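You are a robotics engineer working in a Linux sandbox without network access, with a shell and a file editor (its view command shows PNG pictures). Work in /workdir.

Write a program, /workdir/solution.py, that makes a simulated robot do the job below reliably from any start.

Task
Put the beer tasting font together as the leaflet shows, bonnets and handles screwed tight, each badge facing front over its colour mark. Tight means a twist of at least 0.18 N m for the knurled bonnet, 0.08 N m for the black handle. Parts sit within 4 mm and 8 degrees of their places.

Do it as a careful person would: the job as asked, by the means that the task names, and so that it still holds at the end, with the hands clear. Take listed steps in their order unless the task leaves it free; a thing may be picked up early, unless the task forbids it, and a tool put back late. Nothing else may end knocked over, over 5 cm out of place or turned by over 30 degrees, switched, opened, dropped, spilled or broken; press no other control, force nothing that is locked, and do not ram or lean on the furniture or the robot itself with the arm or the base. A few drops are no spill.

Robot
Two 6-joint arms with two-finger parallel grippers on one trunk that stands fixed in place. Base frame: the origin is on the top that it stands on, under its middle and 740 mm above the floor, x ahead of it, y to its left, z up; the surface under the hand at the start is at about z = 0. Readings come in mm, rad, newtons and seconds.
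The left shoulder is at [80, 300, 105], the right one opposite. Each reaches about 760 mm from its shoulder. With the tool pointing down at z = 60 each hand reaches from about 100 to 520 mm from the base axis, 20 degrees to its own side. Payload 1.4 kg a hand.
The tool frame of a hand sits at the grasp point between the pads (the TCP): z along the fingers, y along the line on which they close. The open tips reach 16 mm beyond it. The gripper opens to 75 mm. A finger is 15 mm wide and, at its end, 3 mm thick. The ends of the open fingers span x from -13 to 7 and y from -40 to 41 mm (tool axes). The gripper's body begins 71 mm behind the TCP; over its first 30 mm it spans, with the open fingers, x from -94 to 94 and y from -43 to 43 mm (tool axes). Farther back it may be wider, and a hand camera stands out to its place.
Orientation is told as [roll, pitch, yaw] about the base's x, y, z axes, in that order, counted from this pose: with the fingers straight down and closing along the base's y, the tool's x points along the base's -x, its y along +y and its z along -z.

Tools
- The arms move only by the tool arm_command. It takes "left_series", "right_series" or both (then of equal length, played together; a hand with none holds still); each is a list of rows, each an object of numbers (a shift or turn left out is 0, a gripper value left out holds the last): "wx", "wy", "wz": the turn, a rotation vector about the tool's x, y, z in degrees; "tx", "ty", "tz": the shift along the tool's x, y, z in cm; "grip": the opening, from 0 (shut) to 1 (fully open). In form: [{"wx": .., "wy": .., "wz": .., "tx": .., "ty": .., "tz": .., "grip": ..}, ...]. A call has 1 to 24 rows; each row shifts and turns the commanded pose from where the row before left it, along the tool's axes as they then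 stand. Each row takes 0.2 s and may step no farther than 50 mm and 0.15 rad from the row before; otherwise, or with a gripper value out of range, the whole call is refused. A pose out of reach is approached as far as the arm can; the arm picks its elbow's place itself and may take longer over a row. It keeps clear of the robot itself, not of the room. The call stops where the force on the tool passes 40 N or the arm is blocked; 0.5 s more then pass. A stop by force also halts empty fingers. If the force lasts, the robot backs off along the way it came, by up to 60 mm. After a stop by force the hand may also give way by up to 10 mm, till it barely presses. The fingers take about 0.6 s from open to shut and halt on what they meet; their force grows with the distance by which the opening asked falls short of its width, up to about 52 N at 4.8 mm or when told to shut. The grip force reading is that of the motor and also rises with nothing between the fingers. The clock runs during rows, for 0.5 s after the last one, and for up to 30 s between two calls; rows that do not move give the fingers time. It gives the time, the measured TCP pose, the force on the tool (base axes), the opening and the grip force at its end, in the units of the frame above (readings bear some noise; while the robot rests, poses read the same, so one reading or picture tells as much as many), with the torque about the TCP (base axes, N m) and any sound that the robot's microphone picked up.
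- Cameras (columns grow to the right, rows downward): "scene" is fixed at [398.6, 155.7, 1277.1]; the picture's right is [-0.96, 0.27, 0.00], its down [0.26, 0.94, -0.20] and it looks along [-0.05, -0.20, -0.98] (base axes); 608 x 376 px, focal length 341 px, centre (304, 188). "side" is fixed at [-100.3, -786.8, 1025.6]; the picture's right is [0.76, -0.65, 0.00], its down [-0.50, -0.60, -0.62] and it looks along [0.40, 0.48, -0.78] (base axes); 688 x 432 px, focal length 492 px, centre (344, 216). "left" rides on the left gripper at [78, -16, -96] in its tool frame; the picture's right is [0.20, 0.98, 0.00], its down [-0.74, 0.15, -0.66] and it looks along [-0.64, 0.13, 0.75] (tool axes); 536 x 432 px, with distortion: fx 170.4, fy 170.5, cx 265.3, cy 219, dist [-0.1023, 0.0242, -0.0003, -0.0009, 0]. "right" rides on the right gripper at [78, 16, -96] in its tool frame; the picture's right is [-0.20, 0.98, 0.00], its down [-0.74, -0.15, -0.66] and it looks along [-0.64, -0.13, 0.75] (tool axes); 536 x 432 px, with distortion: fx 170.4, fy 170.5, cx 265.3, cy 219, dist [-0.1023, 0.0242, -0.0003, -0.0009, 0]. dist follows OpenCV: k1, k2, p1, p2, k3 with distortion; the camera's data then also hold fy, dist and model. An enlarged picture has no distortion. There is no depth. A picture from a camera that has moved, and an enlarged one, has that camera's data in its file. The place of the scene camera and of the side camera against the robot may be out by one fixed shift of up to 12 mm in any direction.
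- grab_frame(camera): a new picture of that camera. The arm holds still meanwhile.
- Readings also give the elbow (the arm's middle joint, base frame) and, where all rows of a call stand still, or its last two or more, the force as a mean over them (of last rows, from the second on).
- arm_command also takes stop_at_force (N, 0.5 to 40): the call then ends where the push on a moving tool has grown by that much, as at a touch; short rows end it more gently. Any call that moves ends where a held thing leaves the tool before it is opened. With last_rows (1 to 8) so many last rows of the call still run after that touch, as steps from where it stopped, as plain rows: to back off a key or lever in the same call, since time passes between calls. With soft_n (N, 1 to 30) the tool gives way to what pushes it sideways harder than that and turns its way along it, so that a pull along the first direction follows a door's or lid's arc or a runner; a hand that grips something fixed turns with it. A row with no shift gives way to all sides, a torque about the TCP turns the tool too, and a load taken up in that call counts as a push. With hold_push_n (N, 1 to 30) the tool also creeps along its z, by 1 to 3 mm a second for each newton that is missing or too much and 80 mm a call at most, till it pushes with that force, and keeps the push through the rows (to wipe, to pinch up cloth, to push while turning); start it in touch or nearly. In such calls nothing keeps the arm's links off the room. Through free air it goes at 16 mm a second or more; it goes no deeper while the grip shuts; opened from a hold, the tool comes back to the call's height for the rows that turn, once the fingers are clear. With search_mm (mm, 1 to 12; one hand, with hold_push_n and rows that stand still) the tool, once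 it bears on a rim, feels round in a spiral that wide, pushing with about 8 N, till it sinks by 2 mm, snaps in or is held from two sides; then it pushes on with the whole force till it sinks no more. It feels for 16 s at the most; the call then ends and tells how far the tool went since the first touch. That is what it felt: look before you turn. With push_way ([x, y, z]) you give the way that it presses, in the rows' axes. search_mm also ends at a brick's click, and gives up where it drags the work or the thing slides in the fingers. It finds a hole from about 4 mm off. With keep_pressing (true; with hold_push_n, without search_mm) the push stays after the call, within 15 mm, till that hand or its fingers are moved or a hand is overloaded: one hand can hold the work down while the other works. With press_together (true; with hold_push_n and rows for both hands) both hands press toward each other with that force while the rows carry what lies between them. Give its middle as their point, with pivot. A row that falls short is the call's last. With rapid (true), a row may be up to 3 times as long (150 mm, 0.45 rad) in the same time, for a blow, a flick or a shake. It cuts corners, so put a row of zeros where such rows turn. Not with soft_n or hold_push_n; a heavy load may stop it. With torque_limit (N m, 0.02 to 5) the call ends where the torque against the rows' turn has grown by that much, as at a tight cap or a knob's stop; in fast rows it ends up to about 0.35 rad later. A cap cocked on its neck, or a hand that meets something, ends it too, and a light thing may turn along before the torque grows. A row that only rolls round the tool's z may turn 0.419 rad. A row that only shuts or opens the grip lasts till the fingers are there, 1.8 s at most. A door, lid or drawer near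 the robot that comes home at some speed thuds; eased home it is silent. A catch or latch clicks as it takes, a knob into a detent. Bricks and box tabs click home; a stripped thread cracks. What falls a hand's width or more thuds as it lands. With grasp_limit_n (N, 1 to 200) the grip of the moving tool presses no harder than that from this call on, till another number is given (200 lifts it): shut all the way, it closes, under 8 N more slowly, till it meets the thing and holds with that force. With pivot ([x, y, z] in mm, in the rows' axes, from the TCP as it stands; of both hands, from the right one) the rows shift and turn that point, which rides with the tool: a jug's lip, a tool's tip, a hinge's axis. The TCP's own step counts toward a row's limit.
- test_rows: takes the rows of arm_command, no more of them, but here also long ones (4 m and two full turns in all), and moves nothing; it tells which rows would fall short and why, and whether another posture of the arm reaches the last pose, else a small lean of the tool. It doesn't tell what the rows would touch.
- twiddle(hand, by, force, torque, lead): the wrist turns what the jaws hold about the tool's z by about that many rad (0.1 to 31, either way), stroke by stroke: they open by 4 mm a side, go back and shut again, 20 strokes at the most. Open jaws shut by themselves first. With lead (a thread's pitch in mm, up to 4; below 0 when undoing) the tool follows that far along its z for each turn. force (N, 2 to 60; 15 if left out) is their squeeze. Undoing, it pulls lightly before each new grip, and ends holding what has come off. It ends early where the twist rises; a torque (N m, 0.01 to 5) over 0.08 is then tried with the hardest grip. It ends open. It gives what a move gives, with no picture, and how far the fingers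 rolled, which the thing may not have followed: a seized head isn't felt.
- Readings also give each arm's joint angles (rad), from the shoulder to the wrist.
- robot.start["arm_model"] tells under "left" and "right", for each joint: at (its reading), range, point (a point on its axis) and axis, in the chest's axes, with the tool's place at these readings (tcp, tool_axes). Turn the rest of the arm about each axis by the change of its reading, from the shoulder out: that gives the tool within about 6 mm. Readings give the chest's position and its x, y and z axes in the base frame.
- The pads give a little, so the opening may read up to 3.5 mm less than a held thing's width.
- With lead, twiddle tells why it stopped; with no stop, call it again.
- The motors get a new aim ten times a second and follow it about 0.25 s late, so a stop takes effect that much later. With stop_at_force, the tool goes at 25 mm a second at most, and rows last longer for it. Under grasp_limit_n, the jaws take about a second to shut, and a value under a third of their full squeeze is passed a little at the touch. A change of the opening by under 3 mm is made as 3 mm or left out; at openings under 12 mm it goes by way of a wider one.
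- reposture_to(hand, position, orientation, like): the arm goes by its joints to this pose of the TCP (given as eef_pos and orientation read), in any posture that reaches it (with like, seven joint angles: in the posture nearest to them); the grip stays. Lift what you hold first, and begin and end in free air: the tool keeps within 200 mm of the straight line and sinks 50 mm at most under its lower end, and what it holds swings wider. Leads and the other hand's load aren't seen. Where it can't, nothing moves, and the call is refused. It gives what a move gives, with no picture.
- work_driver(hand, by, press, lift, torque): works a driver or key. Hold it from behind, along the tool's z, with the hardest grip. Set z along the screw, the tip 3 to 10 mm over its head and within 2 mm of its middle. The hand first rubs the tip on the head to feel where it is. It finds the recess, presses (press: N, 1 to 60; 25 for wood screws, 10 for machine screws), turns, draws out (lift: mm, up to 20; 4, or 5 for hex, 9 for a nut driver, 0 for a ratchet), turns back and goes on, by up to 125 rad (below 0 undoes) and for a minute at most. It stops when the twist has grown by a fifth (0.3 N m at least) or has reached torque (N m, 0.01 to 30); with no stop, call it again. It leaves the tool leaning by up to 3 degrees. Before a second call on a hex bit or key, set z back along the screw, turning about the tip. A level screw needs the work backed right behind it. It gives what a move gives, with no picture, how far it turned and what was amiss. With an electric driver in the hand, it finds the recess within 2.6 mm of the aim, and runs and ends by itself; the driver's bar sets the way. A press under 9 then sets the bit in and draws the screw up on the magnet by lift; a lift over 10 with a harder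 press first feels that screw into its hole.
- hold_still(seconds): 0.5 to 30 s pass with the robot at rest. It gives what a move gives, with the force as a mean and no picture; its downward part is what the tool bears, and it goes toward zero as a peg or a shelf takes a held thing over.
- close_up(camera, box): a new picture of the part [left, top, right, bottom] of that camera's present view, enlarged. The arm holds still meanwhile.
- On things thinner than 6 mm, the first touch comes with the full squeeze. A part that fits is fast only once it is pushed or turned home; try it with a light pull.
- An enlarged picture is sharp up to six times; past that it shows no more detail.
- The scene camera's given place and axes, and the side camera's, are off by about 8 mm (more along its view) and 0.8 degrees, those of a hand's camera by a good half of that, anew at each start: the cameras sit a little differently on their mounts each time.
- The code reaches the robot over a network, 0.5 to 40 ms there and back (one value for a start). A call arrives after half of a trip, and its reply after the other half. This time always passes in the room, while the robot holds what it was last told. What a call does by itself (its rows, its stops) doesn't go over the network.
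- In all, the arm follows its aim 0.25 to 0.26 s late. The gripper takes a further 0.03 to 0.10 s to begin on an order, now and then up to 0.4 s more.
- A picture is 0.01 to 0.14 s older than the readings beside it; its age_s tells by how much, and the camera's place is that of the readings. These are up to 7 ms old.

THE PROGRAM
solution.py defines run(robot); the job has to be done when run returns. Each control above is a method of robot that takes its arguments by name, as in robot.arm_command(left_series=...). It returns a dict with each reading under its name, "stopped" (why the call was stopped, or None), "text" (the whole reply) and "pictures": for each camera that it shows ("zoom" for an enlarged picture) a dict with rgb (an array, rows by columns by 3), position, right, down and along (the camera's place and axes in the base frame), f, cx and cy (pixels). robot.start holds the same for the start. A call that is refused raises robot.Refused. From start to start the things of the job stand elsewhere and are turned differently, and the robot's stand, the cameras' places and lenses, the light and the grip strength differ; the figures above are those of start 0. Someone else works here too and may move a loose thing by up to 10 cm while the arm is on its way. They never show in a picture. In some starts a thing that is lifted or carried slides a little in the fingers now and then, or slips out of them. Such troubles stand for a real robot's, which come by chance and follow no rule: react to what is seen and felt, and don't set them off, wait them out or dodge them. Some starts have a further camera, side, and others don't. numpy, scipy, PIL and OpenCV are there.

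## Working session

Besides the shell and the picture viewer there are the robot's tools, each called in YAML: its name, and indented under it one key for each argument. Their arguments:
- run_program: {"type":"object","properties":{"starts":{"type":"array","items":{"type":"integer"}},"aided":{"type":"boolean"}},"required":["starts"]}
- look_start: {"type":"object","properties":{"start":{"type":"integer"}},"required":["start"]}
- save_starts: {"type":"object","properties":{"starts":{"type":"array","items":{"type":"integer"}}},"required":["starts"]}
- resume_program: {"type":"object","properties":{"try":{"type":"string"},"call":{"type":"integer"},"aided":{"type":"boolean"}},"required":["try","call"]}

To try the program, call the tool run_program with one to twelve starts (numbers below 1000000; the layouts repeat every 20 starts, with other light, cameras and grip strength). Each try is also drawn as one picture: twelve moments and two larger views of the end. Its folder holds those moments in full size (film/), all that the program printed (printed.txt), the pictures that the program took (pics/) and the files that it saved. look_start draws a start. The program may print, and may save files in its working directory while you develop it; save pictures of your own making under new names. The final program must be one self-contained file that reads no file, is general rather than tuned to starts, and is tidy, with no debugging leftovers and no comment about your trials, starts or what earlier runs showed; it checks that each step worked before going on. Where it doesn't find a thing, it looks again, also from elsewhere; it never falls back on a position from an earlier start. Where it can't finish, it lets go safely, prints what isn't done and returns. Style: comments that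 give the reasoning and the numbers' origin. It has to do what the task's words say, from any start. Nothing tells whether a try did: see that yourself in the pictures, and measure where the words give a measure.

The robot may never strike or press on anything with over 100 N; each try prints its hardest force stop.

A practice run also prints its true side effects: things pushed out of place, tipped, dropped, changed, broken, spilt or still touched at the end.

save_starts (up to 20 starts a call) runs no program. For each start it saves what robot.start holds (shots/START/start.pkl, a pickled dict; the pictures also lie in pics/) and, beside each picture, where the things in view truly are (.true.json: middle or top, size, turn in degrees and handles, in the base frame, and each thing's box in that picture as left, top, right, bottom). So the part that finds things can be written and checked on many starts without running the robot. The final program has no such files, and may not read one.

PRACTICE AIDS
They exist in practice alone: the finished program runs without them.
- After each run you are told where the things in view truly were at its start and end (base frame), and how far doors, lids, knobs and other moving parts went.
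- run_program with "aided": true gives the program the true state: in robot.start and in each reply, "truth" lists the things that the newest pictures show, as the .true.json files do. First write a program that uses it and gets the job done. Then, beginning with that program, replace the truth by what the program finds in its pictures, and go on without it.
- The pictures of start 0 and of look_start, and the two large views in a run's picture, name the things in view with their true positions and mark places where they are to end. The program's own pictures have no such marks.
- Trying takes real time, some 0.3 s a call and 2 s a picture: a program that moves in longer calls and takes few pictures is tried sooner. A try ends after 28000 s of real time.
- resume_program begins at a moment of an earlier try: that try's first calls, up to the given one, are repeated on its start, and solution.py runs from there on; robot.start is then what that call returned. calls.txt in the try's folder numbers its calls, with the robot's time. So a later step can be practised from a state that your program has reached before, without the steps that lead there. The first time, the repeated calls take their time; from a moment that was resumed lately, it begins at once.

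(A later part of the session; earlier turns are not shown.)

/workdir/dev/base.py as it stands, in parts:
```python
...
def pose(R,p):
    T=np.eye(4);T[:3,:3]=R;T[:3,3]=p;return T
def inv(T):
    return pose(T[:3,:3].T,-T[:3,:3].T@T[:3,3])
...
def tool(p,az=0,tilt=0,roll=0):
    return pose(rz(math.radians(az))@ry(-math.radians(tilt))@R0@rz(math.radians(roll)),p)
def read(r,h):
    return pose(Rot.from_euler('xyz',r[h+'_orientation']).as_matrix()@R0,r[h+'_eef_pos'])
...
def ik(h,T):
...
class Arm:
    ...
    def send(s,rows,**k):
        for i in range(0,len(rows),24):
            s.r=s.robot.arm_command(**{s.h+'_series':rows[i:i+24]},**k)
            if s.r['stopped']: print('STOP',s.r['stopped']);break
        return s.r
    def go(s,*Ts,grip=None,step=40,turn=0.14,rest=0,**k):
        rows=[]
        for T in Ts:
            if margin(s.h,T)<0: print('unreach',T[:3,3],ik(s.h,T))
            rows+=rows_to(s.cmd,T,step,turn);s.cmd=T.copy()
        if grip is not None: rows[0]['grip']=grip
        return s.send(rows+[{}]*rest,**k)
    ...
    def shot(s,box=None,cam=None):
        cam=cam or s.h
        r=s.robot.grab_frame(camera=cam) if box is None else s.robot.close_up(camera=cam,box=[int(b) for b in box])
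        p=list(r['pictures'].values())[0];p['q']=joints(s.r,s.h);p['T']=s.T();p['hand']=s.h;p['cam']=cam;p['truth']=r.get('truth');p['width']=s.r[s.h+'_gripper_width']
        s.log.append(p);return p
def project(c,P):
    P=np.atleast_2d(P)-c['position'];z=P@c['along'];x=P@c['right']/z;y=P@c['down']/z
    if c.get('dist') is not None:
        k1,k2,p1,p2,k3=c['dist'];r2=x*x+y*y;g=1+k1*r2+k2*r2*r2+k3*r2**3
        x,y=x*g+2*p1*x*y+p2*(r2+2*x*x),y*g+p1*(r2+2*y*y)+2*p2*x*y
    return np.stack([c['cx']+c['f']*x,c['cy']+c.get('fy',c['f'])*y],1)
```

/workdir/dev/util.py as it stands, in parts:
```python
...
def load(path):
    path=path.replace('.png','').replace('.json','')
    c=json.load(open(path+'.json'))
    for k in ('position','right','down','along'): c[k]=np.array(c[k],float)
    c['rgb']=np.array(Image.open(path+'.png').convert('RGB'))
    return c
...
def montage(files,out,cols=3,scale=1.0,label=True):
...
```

run_program:
  starts: [0,1,2,3,4,6]

```text
start 0: the program ran to its end; ended at 26 s after 31 calls; force stops 1, the hardest at 48 N; side effects: none; picture: runs/005_start0/film.png
truly, at the start (base frame, mm): ball pin middle [359.0, 50.0, 43.0], turned -86.0 degrees; nylon washer middle [357.0, 95.0, 21.0], turned -86.0 degrees; yellow beer badge middle [338.0, -428.0, 48.0], turned -89.0 degrees; ball pin middle [434.0, 55.0, 43.0], turned -86.0 degrees; nylon washer middle [432.0, 100.0, 21.0], turned -86.0 degrees; blue beer badge middle [413.0, -427.0, 48.0], turned -89.0 degrees; ball pin middle [509.0, 60.0, 43.0], turned -86.0 degrees; nylon washer middle [506.0, 105.0, 21.0], turned -86.0 degrees; red beer badge middle [263.0, -429.0, 48.0], turned -89.0 degrees; narrow drip tray middle [361.0, 325.0, 11.0], turned 136.0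 degrees; drip grid middle [372.0, -618.0, 7.0], turned -114.0 degrees; knurled bonnet middle [354.0, 139.0, 18.0], turned -86.0 degrees; black handle middle [262.0, -356.0, 48.0], turned -89.0 degrees; knurled bonnet middle [411.0, 161.0, 18.0], turned -167.0 degrees; black handle middle [337.0, -355.0, 48.0], turned -89.0 degrees; knurled bonnet middle [504.0, 149.0, 18.0], turned -86.0 degrees
truly, at the end (base frame, mm): ball pin middle [359.0, 50.0, 43.0], turned -86.0 degrees; nylon washer middle [357.0, 95.0, 21.0], turned -86.0 degrees; yellow beer badge middle [338.0, -428.0, 48.0], turned -89.0 degrees; ball pin middle [434.0, 55.0, 43.0], turned -86.0 degrees; blue beer badge middle [413.0, -427.0, 48.0], turned -89.0 degrees; red beer badge middle [263.0, -429.0, 48.0], turned -89.0 degrees; narrow drip tray middle [361.0, 325.0, 11.0], turned 136.0 degrees; drip grid middle [372.0, -618.0, 7.0], turned -114.0 degrees; knurled bonnet middle [354.0, 139.0, 18.0], turned -86.0 degrees; black handle middle [262.0, -356.0, 48.0], turned -89.0 degrees; knurled bonnet middle [411.0, 161.0, 18.0], turned -167.0 degrees; black handle middle [337.0, -355.0, 48.0], turned -89.0 degrees; knurled bonnet middle [504.0, 149.0, 18.0], turned -86.0 degrees; black handle middle [412.0, -354.0, 48.0], turned -89.0 degrees; handle board middle [338.0, -400.0, 13.0], turned -89.0 degrees; parts board middle [432.0, 100.0, 13.0], turned -86.0 degrees
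75.1
44.9
19.0
0.0
STOP stopped in row 7 (right hand): the force on the tool passed its limit at 48 N (the readings are from after the stop); the commanded pose is now the measured one
74.8
44.5
18.7
0.0
1798290042.9325037 1798290094.5030277

start 1: the program ran to its end; ended at 21 s after 26 calls; force stops 1, the hardest at 45 N; side effects: none; picture: runs/005_start1/film.png
truly, at the start (base frame, mm): ball pin middle [278.0, 51.0, 43.0], turned -81.0 degrees; nylon washer middle [270.0, 96.0, 21.0], turned -81.0 degrees; yellow beer badge middle [331.0, -422.0, 48.0], turned -100.0 degrees; ball pin middle [352.0, 64.0, 43.0], turned -81.0 degrees; nylon washer middle [344.0, 108.0, 21.0], turned -81.0 degrees; blue beer badge middle [405.0, -435.0, 48.0], turned -100.0 degrees; ball pin middle [426.0, 76.0, 43.0], turned -81.0 degrees; nylon washer middle [418.0, 120.0, 21.0], turned -81.0 degrees; red beer badge middle [257.0, -409.0, 48.0], turned -100.0 degrees; narrow drip tray middle [319.0, 300.0, 11.0], turned 175.0 degrees; drip grid middle [340.0, -567.0, 7.0], turned 17.0 degrees; knurled bonnet middle [263.0, 139.0, 18.0], turned -81.0 degrees; black handle middle [270.0, -337.0, 48.0], turned -100.0 degrees; knurled bonnet middle [337.0, 170.0, 18.0], turned 17.0 degrees; black handle middle [344.0, -350.0, 48.0], turned -100.0 degrees; knurled bonnet middle [411.0, 164.0, 18.0], turned -81.0 degrees
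truly, at the end (base frame, mm): ball pin middle [278.0, 51.0, 43.0], turned -81.0 degrees; nylon washer middle [270.0, 96.0, 21.0], turned -81.0 degrees; yellow beer badge middle [331.0, -422.0, 48.0], turned -100.0 degrees; ball pin middle [352.0, 64.0, 43.0], turned -81.0 degrees; nylon washer middle [344.0, 108.0, 21.0], turned -81.0 degrees; blue beer badge middle [405.0, -435.0, 48.0], turned -100.0 degrees; ball pin middle [426.0, 76.0, 43.0], turned -81.0 degrees; nylon washer middle [418.0, 120.0, 21.0], turned -81.0 degrees; red beer badge middle [257.0, -409.0, 48.0], turned -100.0 degrees; narrow drip tray middle [319.0, 300.0, 11.0], turned 175.0 degrees; drip grid middle [340.0, -567.0, 7.0], turned 17.0 degrees; knurled bonnet middle [263.0, 139.0, 18.0], turned -81.0 degrees; black handle middle [270.0, -337.0, 48.0], turned -100.0 degrees; knurled bonnet middle [337.0, 170.0, 18.0], turned 17.0 degrees; black handle middle [344.0, -350.0, 48.0], turned -100.0 degrees; knurled bonnet middle [411.0, 164.0, 18.0], turned -81.0 degrees
75.1
45.0
19.1
0.0
STOP stopped in row 7 (right hand): the force on the tool passed its limit at 45 N (the readings are from after the stop); the commanded pose is now the measured one
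74.5
44.5
18.5
0.0
1798290038.7664907 1798290081.7145314

start 2: the program ran to its end; ended at 20 s after 26 calls; force stops 1, the hardest at 48 N; side effects: none; picture: runs/005_start2/film.png
truly, at the start (base frame, mm): ball pin middle [336.0, -47.0, 43.0], turned -95.0 degrees; nylon washer middle [339.0, -2.0, 21.0], turned -95.0 degrees; yellow beer badge middle [250.0, -528.0, 48.0], turned -103.0 degrees; ball pin middle [410.0, -54.0, 43.0], turned -95.0 degrees; nylon washer middle [414.0, -9.0, 21.0], turned -95.0 degrees; blue beer badge middle [323.0, -545.0, 48.0], turned -103.0 degrees; ball pin middle [485.0, -60.0, 43.0], turned -95.0 degrees; nylon washer middle [489.0, -15.0, 21.0], turned -95.0 degrees; red beer badge middle [176.0, -512.0, 48.0], turned -103.0 degrees; narrow drip tray middle [336.0, 164.0, 11.0], turned 10.0 degrees; drip grid middle [314.0, -663.0, 7.0], turned 5.0 degrees; knurled bonnet middle [343.0, 42.0, 18.0], turned -95.0 degrees; black handle middle [192.0, -441.0, 48.0], turned -103.0 degrees; knurled bonnet middle [434.0, 40.0, 18.0], turned -158.0 degrees; black handle middle [265.0, -457.0, 48.0], turned -103.0 degrees; knurled bonnet middle [493.0, 29.0, 18.0], turned -95.0 degrees
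truly, at the end (base frame, mm): ball pin middle [336.0, -47.0, 43.0], turned -95.0 degrees; nylon washer middle [339.0, -2.0, 21.0], turned -95.0 degrees; yellow beer badge middle [250.0, -528.0, 48.0], turned -103.0 degrees; ball pin middle [410.0, -54.0, 43.0], turned -95.0 degrees; nylon washer middle [414.0, -9.0, 21.0], turned -95.0 degrees; blue beer badge middle [323.0, -545.0, 48.0], turned -103.0 degrees; nylon washer middle [489.0, -15.0, 21.0], turned -95.0 degrees; red beer badge middle [176.0, -512.0, 48.0], turned -103.0 degrees; narrow drip tray middle [336.0, 164.0, 11.0], turned 10.0 degrees; drip grid middle [314.0, -663.0, 7.0], turned 5.0 degrees; knurled bonnet middle [343.0, 42.0, 18.0], turned -95.0 degrees; black handle middle [192.0, -441.0, 48.0], turned -103.0 degrees; knurled bonnet middle [434.0, 40.0, 18.0], turned -158.0 degrees; black handle middle [265.0, -457.0, 48.0], turned -103.0 degrees; knurled bonnet middle [493.0, 29.0, 18.0], turned -95.0 degrees; black handle middle [339.0, -473.0, 48.0], turned -103.0 degrees
75.0
45.1
19.0
0.0
STOP stopped in row 7 (right hand): the force on the tool passed its limit at 48 N (the readings are from after the stop); the commanded pose is now the measured one
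74.5
45.4
18.4
0.0
1798290043.250438 1798290082.6692154

start 3: the program ran to its end; ended at 21 s after 26 calls; force stops 1, the hardest at 48 N; side effects: none; picture: runs/005_start3/film.png
truly, at the start (base frame, mm): ball pin middle [303.0, 84.0, 43.0], turned -91.0 degrees; nylon washer middle [303.0, 129.0, 21.0], turned -91.0 degrees; yellow beer badge middle [355.0, -421.0, 48.0], turned -96.0 degrees; ball pin middle [378.0, 83.0, 43.0], turned -91.0 degrees; nylon washer middle [378.0, 128.0, 21.0], turned -91.0 degrees; blue beer badge middle [429.0, -429.0, 48.0], turned -96.0 degrees; ball pin middle [453.0, 82.0, 43.0], turned -91.0 degrees; nylon washer middle [453.0, 127.0, 21.0], turned -91.0 degrees; red beer badge middle [280.0, -413.0, 48.0], turned -96.0 degrees; narrow drip tray middle [304.0, 276.0, 11.0], turned 5.0 degrees; drip grid middle [329.0, -616.0, 7.0], turned -144.0 degrees; knurled bonnet middle [304.0, 173.0, 18.0], turned -91.0 degrees; black handle middle [289.0, -340.0, 48.0], turned -96.0 degrees; knurled bonnet middle [379.0, 172.0, 18.0], turned -91.0 degrees; black handle middle [363.0, -348.0, 48.0], turned -96.0 degrees; knurled bonnet middle [454.0, 171.0, 18.0], turned -91.0 degrees
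truly, at the end (base frame, mm): ball pin middle [303.0, 84.0, 43.0], turned -91.0 degrees; nylon washer middle [303.0, 129.0, 21.0], turned -91.0 degrees; yellow beer badge middle [355.0, -421.0, 48.0], turned -96.0 degrees; ball pin middle [378.0, 83.0, 43.0], turned -91.0 degrees; nylon washer middle [378.0, 128.0, 21.0], turned -91.0 degrees; blue beer badge middle [429.0, -429.0, 48.0], turned -96.0 degrees; ball pin middle [453.0, 82.0, 43.0], turned -91.0 degrees; nylon washer middle [453.0, 127.0, 21.0], turned -91.0 degrees; red beer badge middle [280.0, -413.0, 48.0], turned -96.0 degrees; narrow drip tray middle [304.0, 276.0, 11.0], turned 5.0 degrees; drip grid middle [329.0, -616.0, 7.0], turned -144.0 degrees; knurled bonnet middle [304.0, 173.0, 18.0], turned -91.0 degrees; black handle middle [289.0, -340.0, 48.0], turned -96.0 degrees; knurled bonnet middle [379.0, 172.0, 18.0], turned -91.0 degrees; black handle middle [363.0, -348.0, 48.0], turned -96.0 degrees; knurled bonnet middle [454.0, 171.0, 18.0], turned -91.0 degrees
75.0
45.0
18.9
0.0
STOP stopped in row 7 (right hand): the force on the tool passed its limit at 48 N (the readings are from after the stop); the commanded pose is now the measured one
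74.7
44.7
18.9
0.0
1798290036.3121386 1798290078.7421281

start 4: the program ran to its end; ended at 21 s after 26 calls; force stops 1, the hardest at 43 N; side effects: none; picture: runs/005_start4/film.png
truly, at the start (base frame, mm): ball pin middle [342.0, 102.0, 43.0], turned -98.0 degrees; nylon washer middle [348.0, 146.0, 21.0], turned -98.0 degrees; yellow beer badge middle [328.0, -421.0, 48.0], turned -89.0 degrees; ball pin middle [416.0, 92.0, 43.0], turned -98.0 degrees; nylon washer middle [422.0, 136.0, 21.0], turned -98.0 degrees; blue beer badge middle [403.0, -420.0, 48.0], turned -89.0 degrees; ball pin middle [491.0, 82.0, 43.0], turned -98.0 degrees; nylon washer middle [497.0, 126.0, 21.0], turned -98.0 degrees; red beer badge middle [253.0, -422.0, 48.0], turned -89.0 degrees; narrow drip tray middle [264.0, 306.0, 11.0], turned 180.0 degrees; drip grid middle [401.0, -526.0, 7.0], turned 172.0 degrees; knurled bonnet middle [354.0, 190.0, 18.0], turned -98.0 degrees; black handle middle [265.0, -314.0, 12.0], turned 82.0 degrees; knurled bonnet middle [428.0, 180.0, 18.0], turned -98.0 degrees; black handle middle [315.0, -336.0, 21.0], turned -92.0 degrees; knurled bonnet middle [503.0, 170.0, 18.0], turned -98.0 degrees
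truly, at the end (base frame, mm): ball pin middle [342.0, 102.0, 43.0], turned -98.0 degrees; nylon washer middle [348.0, 146.0, 21.0], turned -98.0 degrees; yellow beer badge middle [328.0, -421.0, 48.0], turned -89.0 degrees; ball pin middle [416.0, 92.0, 43.0], turned -98.0 degrees; nylon washer middle [422.0, 136.0, 21.0], turned -98.0 degrees; blue beer badge middle [403.0, -420.0, 48.0], turned -89.0 degrees; ball pin middle [491.0, 82.0, 43.0], turned -98.0 degrees; nylon washer middle [497.0, 126.0, 21.0], turned -98.0 degrees; red beer badge middle [253.0, -422.0, 48.0], turned -89.0 degrees; narrow drip tray middle [264.0, 306.0, 11.0], turned 180.0 degrees; drip grid middle [401.0, -526.0, 7.0], turned 172.0 degrees; knurled bonnet middle [354.0, 190.0, 18.0], turned -98.0 degrees; black handle middle [265.0, -314.0, 12.0], turned 82.0 degrees; knurled bonnet middle [428.0, 180.0, 18.0], turned -98.0 degrees; black handle middle [315.0, -336.0, 21.0], turned -92.0 degrees; knurled bonnet middle [503.0, 170.0, 18.0], turned -98.0 degrees
75.0
45.0
19.0
0.0
STOP stopped in row 7 (right hand): the force on the tool passed its limit at 43 N (the readings are from after the stop); the commanded pose is now the measured one
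74.6
44.6
18.6
0.0
1798290087.218244 1798290125.8056483

start 6: the program ran to its end; ended at 21 s after 26 calls; force stops 1, the hardest at 48 N; side effects: none; picture: runs/005_start6/film.png
truly, at the start (base frame, mm): ball pin middle [268.0, 95.0, 43.0], turned -87.0 degrees; yellow beer badge middle [312.0, -374.0, 48.0], turned -93.0 degrees; ball pin middle [342.0, 99.0, 43.0], turned -87.0 degrees; nylon washer middle [340.0, 144.0, 21.0], turned -87.0 degrees; blue beer badge middle [386.0, -377.0, 48.0], turned -93.0 degrees; ball pin middle [417.0, 103.0, 43.0], turned -87.0 degrees; nylon washer middle [415.0, 148.0, 21.0], turned -87.0 degrees; red beer badge middle [237.0, -370.0, 48.0], turned -93.0 degrees; narrow drip tray middle [266.0, 360.0, 11.0], turned 37.0 degrees; drip grid middle [265.0, -467.0, 7.0], turned 180.0 degrees; knurled bonnet middle [263.0, 184.0, 18.0], turned -87.0 degrees; black handle middle [240.0, -297.0, 48.0], turned -93.0 degrees; knurled bonnet middle [338.0, 188.0, 18.0], turned -87.0 degrees; black handle middle [296.0, -293.0, 21.0], turned -143.0 degrees; knurled bonnet middle [413.0, 192.0, 18.0], turned -87.0 degrees; black handle middle [390.0, -304.0, 48.0], turned -93.0 degrees
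truly, at the end (base frame, mm): ball pin middle [268.0, 95.0, 43.0], turned -87.0 degrees; nylon washer middle [265.0, 140.0, 21.0], turned -87.0 degrees; yellow beer badge middle [312.0, -374.0, 48.0], turned -93.0 degrees; ball pin middle [342.0, 99.0, 43.0], turned -87.0 degrees; nylon washer middle [340.0, 144.0, 21.0], turned -87.0 degrees; blue beer badge middle [386.0, -377.0, 48.0], turned -93.0 degrees; ball pin middle [417.0, 103.0, 43.0], turned -87.0 degrees; nylon washer middle [415.0, 148.0, 21.0], turned -87.0 degrees; red beer badge middle [237.0, -370.0, 48.0], turned -93.0 degrees; narrow drip tray middle [266.0, 360.0, 11.0], turned 37.0 degrees; drip grid middle [265.0, -467.0, 7.0], turned 180.0 degrees; knurled bonnet middle [263.0, 184.0, 18.0], turned -87.0 degrees; black handle middle [240.0, -297.0, 48.0], turned -93.0 degrees; knurled bonnet middle [338.0, 188.0, 18.0], turned -87.0 degrees; black handle middle [296.0, -293.0, 21.0], turned -143.0 degrees; knurled bonnet middle [413.0, 192.0, 18.0], turned -87.0 degrees
75.1
45.0
19.1
0.0
STOP stopped in row 8 (right hand): the force on the tool passed its limit at 48 N (the readings are from after the stop); the commanded pose is now the measured one
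74.9
44.8
18.7
0.0
1798290088.2144582 1798290126.160116
```

```bash
cd /workdir; python3 - <<'E'
import sys,pickle; sys.path.insert(0,'dev')
from util import *
L=pickle.load(open('runs/005_start0/log.pkl','rb'))
print([(p['hand'],p['width'],round(p['f'])) for p in L])
montage([L[i]['rgb'] for i in (1,3,4,6,7,8)],'pics/m1.png',3)
E
```

```text
[('left', 75.1, 170), ('left', 75.1, 485), ('left', 44.9, 485), ('left', 19.0, 485), ('left', 0.0, 485), ('left', 0.0, 170), ('left', 75.1, 170), ('left', 75.1, 473), ('left', 75.1, 229), ('right', 71.4, 170), ('right', 74.8, 485), ('right', 44.5, 485), ('right', 18.7, 485), ('right', 0.0, 485), ('right', 0.0, 170)]
```

View /workdir/pics/m1.png

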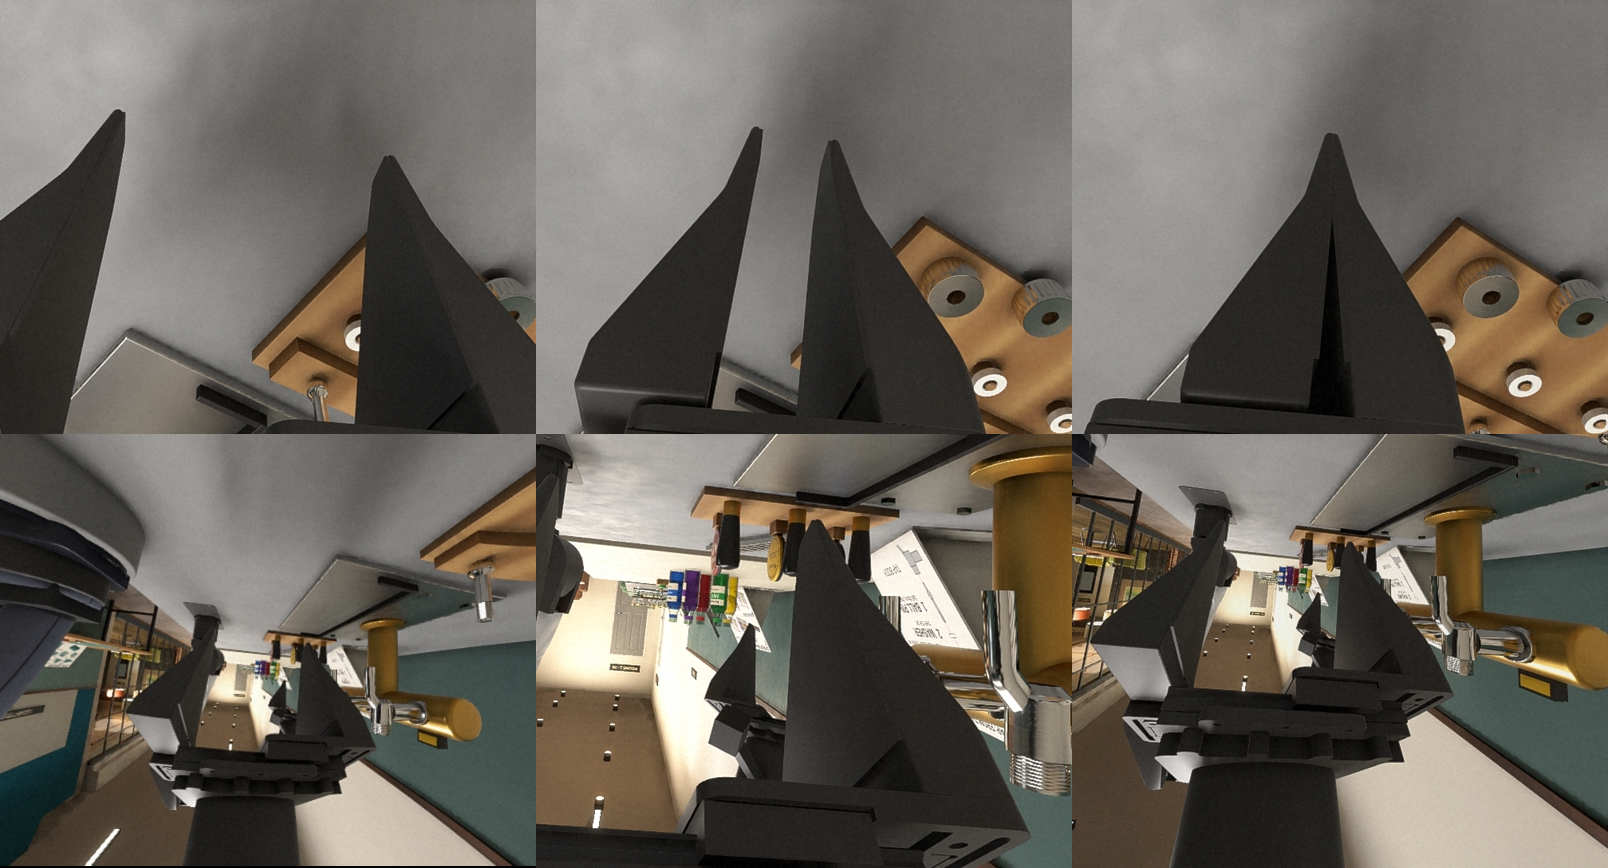

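```bash
cd /workdir; python3 - <<'E'
s=open('dev/base.py').read()
s=s.replace("if s.r['stopped']: print('STOP',s.r['stopped']);break","if s.r['stopped']:\n                print('STOP',s.r['stopped'][:100]);s.cmd=s.T();break")
s+='''
def camT(p): return pose(np.stack([p['right'],p['down'],p['along']],1),p['position'])
def zoom(A,P,z):
    p=A.robot.start['pictures'][A.h]
    C=A.T()@inv(read(A.robot.start,A.h))@camT(p)
    c=dict(p,right=C[:3,0],down=C[:3,1],along=C[:3,2],position=C[:3,3])
    u,v=project(c,P)[0];w,h=268/z,216/z
    u=min(max(u,w),536-w);v=min(max(v,h),432-h)
    return A.shot([u-w,v-h,u+w,v+h])
'''
open('dev/base.py','w').write(s)
E
cat > dev/e4.py <<'E'
def run(robot):
    L=Arm(robot,'left');R=Arm(robot,'right')
    R.go(tool([190,-330,140],0,0),tool([150,-130,110],0,0),rest=1)
    L.go(tool([300,300,150],0,0),tool([200,200,150],-50,10),tool([190,90,110],-100,15),rest=1)
    for T,g in ((tool([150,-130,110],0,0),1),(tool([170,-110,110],60,0),1),(tool([170,-110,110],60,0),0.1),(tool([220,-130,130],20,45),0.3)):
        R.go(T,grip=g,rest=2);print(R.T())
        L.r=R.r
        zoom(L,(R.T()@[0,0,-25,1])[:3],4);L.log[-1]['other']=R.T()
        zoom(L,(R.T()@[0,0,-100,1])[:3],1.8);L.log[-1]['other']=R.T()
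    pickle.dump(L.log+R.log,open('log.pkl','wb'))
E
cat dev/base.py dev/e4.py > solution.py
```

```text
(no output)
```

run_program:
  starts: [0]

```text
start 0: the program ran to its end; ended at 14 s after 14 calls; force stops 0; side effects: none; picture: runs/006_start0/film.png
truly, at the start (base frame, mm): ball pin middle [359.0, 50.0, 43.0], turned -86.0 degrees; nylon washer middle [357.0, 95.0, 21.0], turned -86.0 degrees; yellow beer badge middle [338.0, -428.0, 48.0], turned -89.0 degrees; ball pin middle [434.0, 55.0, 43.0], turned -86.0 degrees; nylon washer middle [432.0, 100.0, 21.0], turned -86.0 degrees; blue beer badge middle [413.0, -427.0, 48.0], turned -89.0 degrees; ball pin middle [509.0, 60.0, 43.0], turned -86.0 degrees; nylon washer middle [506.0, 105.0, 21.0], turned -86.0 degrees; red beer badge middle [263.0, -429.0, 48.0], turned -89.0 degrees; narrow drip tray middle [361.0, 325.0, 11.0], turned 136.0 degrees; drip grid middle [372.0, -618.0, 7.0], turned -114.0 degrees; knurled bonnet middle [354.0, 139.0, 18.0], turned -86.0 degrees; black handle middle [262.0, -356.0, 48.0], turned -89.0 degrees; knurled bonnet middle [411.0, 161.0, 18.0], turned -167.0 degrees; black handle middle [337.0, -355.0, 48.0], turned -89.0 degrees; knurled bonnet middle [504.0, 149.0, 18.0], turned -86.0 degrees
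truly, at the end (base frame, mm): ball pin middle [359.0, 50.0, 43.0], turned -86.0 degrees; nylon washer middle [357.0, 95.0, 21.0], turned -86.0 degrees; yellow beer badge middle [338.0, -428.0, 48.0], turned -89.0 degrees; ball pin middle [434.0, 55.0, 43.0], turned -86.0 degrees; nylon washer middle [432.0, 100.0, 21.0], turned -86.0 degrees; blue beer badge middle [413.0, -427.0, 48.0], turned -89.0 degrees; ball pin middle [509.0, 60.0, 43.0], turned -86.0 degrees; nylon washer middle [506.0, 105.0, 21.0], turned -86.0 degrees; red beer badge middle [263.0, -429.0, 48.0], turned -89.0 degrees; narrow drip tray middle [361.0, 325.0, 11.0], turned 136.0 degrees; drip grid middle [372.0, -618.0, 7.0], turned -114.0 degrees; knurled bonnet middle [354.0, 139.0, 18.0], turned -86.0 degrees; black handle middle [262.0, -356.0, 48.0], turned -89.0 degrees; knurled bonnet middle [411.0, 161.0, 18.0], turned -167.0 degrees; black handle middle [337.0, -355.0, 48.0], turned -89.0 degrees; knurled bonnet middle [504.0, 149.0, 18.0], turned -86.0 degrees
[[  -1.      0.     -0.01  148.9 ]
 [   0.      1.      0.   -131.3 ]
 [   0.01    0.     -1.    108.3 ]
 [   0.      0.      0.      1.  ]]
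[[  -0.82   -0.57   -0.    160.9 ]
 [  -0.57    0.82   -0.   -120.5 ]
 [   0.     -0.     -1.    109.4 ]
 [   0.      0.      0.      1.  ]]
[[  -0.82   -0.58   -0.    162.3 ]
 [  -0.58    0.82   -0.   -119.4 ]
 [   0.     -0.     -1.    109.5 ]
 [   0.      0.      0.      1.  ]]
[[  -0.71    0.08    0.7   198.9 ]
 [   0.06    1.     -0.06 -155.3 ]
 [  -0.71    0.     -0.71  128.6 ]
 [   0.      0.      0.      1.  ]]
```

```bash
cd /workdir; python3 - <<'E'
import sys,pickle; sys.path.insert(0,'dev')
exec(open('dev/base.py').read())
from util import *
L=pickle.load(open('runs/006_start0/log.pkl','rb'))
print([(p['hand'],p['width'],round(p['f'])) for p in L])
for T in (tool([170,-110,110],60,0),tool([220,-130,130],20,45)): print(ik('right',T))
def g(a): return (255*(a/255.)**0.55).astype(np.uint8)
montage([g(L[i]['rgb']) for i in (0,1,2,3,6,7)],'pics/m1.png',3)
E
```

```text
[('left', 75.1, 618), ('left', 75.1, 274), ('left', 75.1, 620), ('left', 75.1, 275), ('left', 75.1, 620), ('left', 75.1, 275), ('left', 75.1, 614), ('left', 75.1, 275)]
[ 1.05 -0.03  1.92  1.26 -0.   -0.  ]
[ 1.06 -0.63  2.36  0.76  0.48  0.55]
```

View /workdir/pics/m1.png

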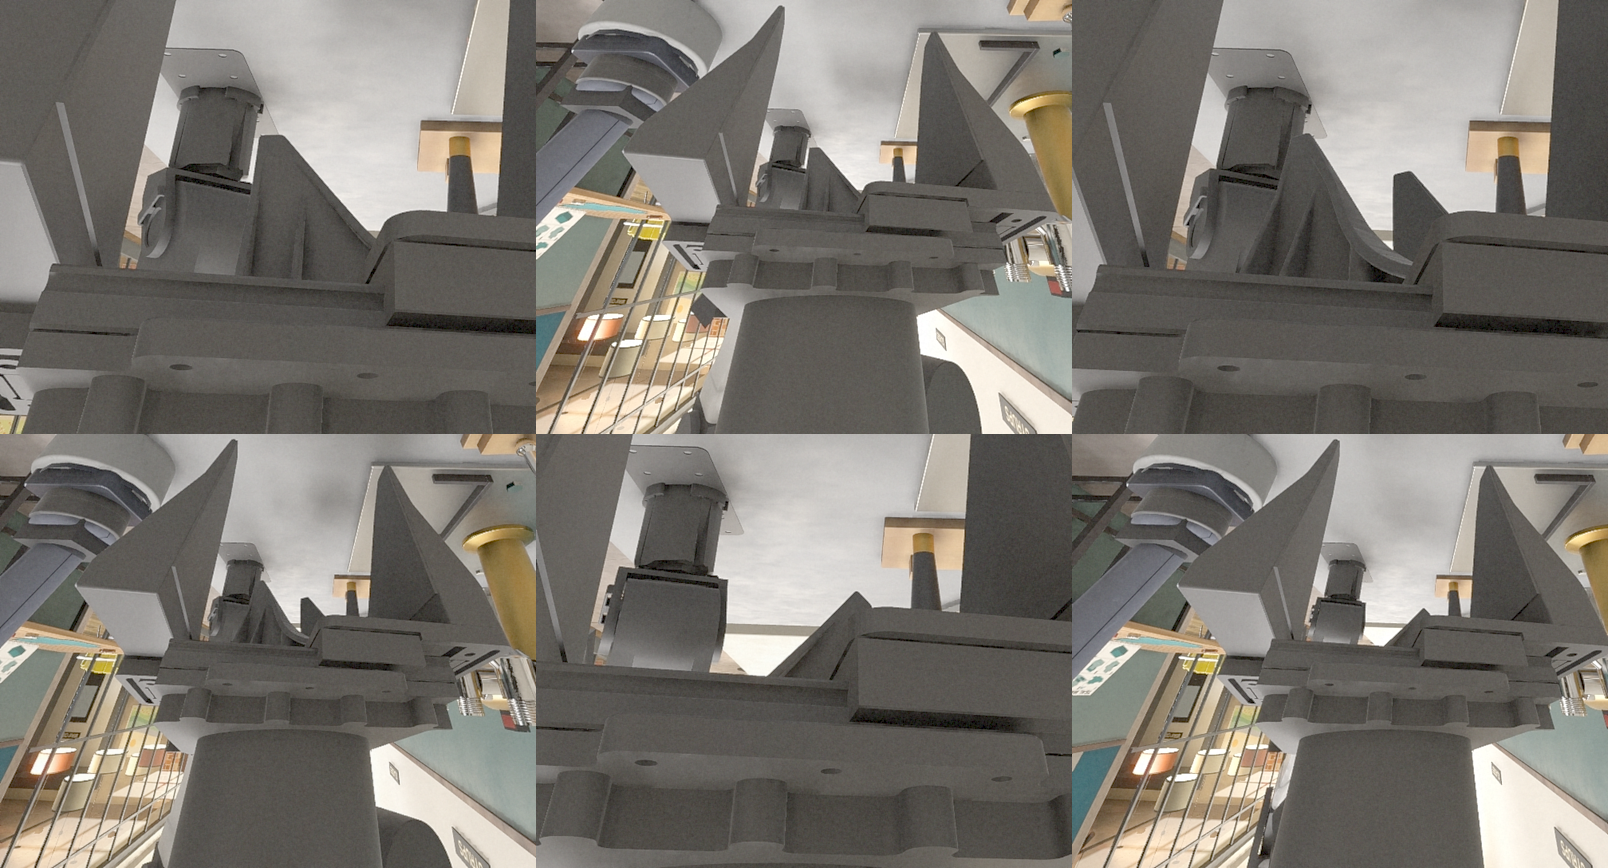

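```bash
cd /workdir; cat > dev/e4.py <<'E'
def run(robot):
    L=Arm(robot,'left');R=Arm(robot,'right')
    R.go(tool([190,-330,140],0,0),tool([150,-170,110],0,0),rest=1)
    L.go(tool([300,300,150],0,0),tool([220,200,180],-50,30),tool([190,60,200],-90,70),rest=1)
    print(L.T())
    for T,g in ((tool([150,-150,110],0,0),1),(tool([170,-130,110],85,0),1),(tool([170,-130,110],85,0),0.1),(tool([220,-150,130],10,45),0.3)):
        R.go(T,grip=g,rest=2);print(R.T()[:3,3])
        L.r=R.r
        zoom(L,(R.T()@[0,0,-25,1])[:3],5);L.log[-1]['other']=R.T()
        zoom(L,(R.T()@[0,0,-100,1])[:3],2.2);L.log[-1]['other']=R.T()
    pickle.dump(L.log+R.log,open('log.pkl','wb'))
E
cat dev/base.py dev/e4.py > solution.py
```

```text
(no output)
```

run_program:
  starts: [0]

```text
start 0: the program ran to its end; ended at 16 s after 14 calls; force stops 0; side effects: none; picture: runs/007_start0/film.png
truly, at the start (base frame, mm): ball pin middle [359.0, 50.0, 43.0], turned -86.0 degrees; nylon washer middle [357.0, 95.0, 21.0], turned -86.0 degrees; yellow beer badge middle [338.0, -428.0, 48.0], turned -89.0 degrees; ball pin middle [434.0, 55.0, 43.0], turned -86.0 degrees; nylon washer middle [432.0, 100.0, 21.0], turned -86.0 degrees; blue beer badge middle [413.0, -427.0, 48.0], turned -89.0 degrees; ball pin middle [509.0, 60.0, 43.0], turned -86.0 degrees; nylon washer middle [506.0, 105.0, 21.0], turned -86.0 degrees; red beer badge middle [263.0, -429.0, 48.0], turned -89.0 degrees; narrow drip tray middle [361.0, 325.0, 11.0], turned 136.0 degrees; drip grid middle [372.0, -618.0, 7.0], turned -114.0 degrees; knurled bonnet middle [354.0, 139.0, 18.0], turned -86.0 degrees; black handle middle [262.0, -356.0, 48.0], turned -89.0 degrees; knurled bonnet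 middle [411.0, 161.0, 18.0], turned -167.0 degrees; black handle middle [337.0, -355.0, 48.0], turned -89.0 degrees; knurled bonnet middle [504.0, 149.0, 18.0], turned -86.0 degrees
truly, at the end (base frame, mm): ball pin middle [359.0, 50.0, 43.0], turned -86.0 degrees; nylon washer middle [357.0, 95.0, 21.0], turned -86.0 degrees; yellow beer badge middle [338.0, -428.0, 48.0], turned -89.0 degrees; ball pin middle [434.0, 55.0, 43.0], turned -86.0 degrees; nylon washer middle [432.0, 100.0, 21.0], turned -86.0 degrees; blue beer badge middle [413.0, -427.0, 48.0], turned -89.0 degrees; ball pin middle [509.0, 60.0, 43.0], turned -86.0 degrees; nylon washer middle [506.0, 105.0, 21.0], turned -86.0 degrees; red beer badge middle [263.0, -429.0, 48.0], turned -89.0 degrees; narrow drip tray middle [361.0, 325.0, 11.0], turned 136.0 degrees; drip grid middle [372.0, -618.0, 7.0], turned -114.0 degrees; knurled bonnet middle [354.0, 139.0, 18.0], turned -86.0 degrees; black handle middle [262.0, -356.0, 48.0], turned -89.0 degrees; knurled bonnet middle [411.0, 161.0, 18.0], turned -167.0 degrees; black handle middle [337.0, -355.0, 48.0], turned -89.0 degrees; knurled bonnet middle [504.0, 149.0, 18.0], turned -86.0 degrees
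[[  0.     1.     0.01 193.  ]
 [  0.34   0.01  -0.94  62.9 ]
 [ -0.94   0.01  -0.34 202.6 ]
 [  0.     0.     0.     1.  ]]
[ 147.2 -149.8  107.9]
[ 169.5 -131.   108.9]
[ 170.  -130.7  109.1]
[ 220.1 -149.9  130.3]
```

```bash
cd /workdir; python3 - <<'E'
import sys,pickle; sys.path.insert(0,'dev')
exec(open('dev/base.py').read())
from util import *
L=pickle.load(open('runs/007_start0/log.pkl','rb'))
def g(a): return np.ascontiguousarray((255*(a/255.)**0.55).astype(np.uint8))
ims=[]
for i in (0,1,2,3,4,7):
    p=L[i];im=g(p['rgb']);T=p['other']
    for P in [(0,0,0),(0,0,16),(50,0,0),(-50,0,0),(0,0,-50),(0,0,-100),(-50,0,-100),(-100,0,-100),(0,50,0),(0,-50,0)]:
        u,v=project(p,(T@[*P,1])[:3])[0];cv2.circle(im,(int(u),int(v)),2,(255,0,0),-1)
    ims.append(im[::-1,::-1])
montage(ims,'pics/m1.png',3)
E
```

```text
(no output)
```

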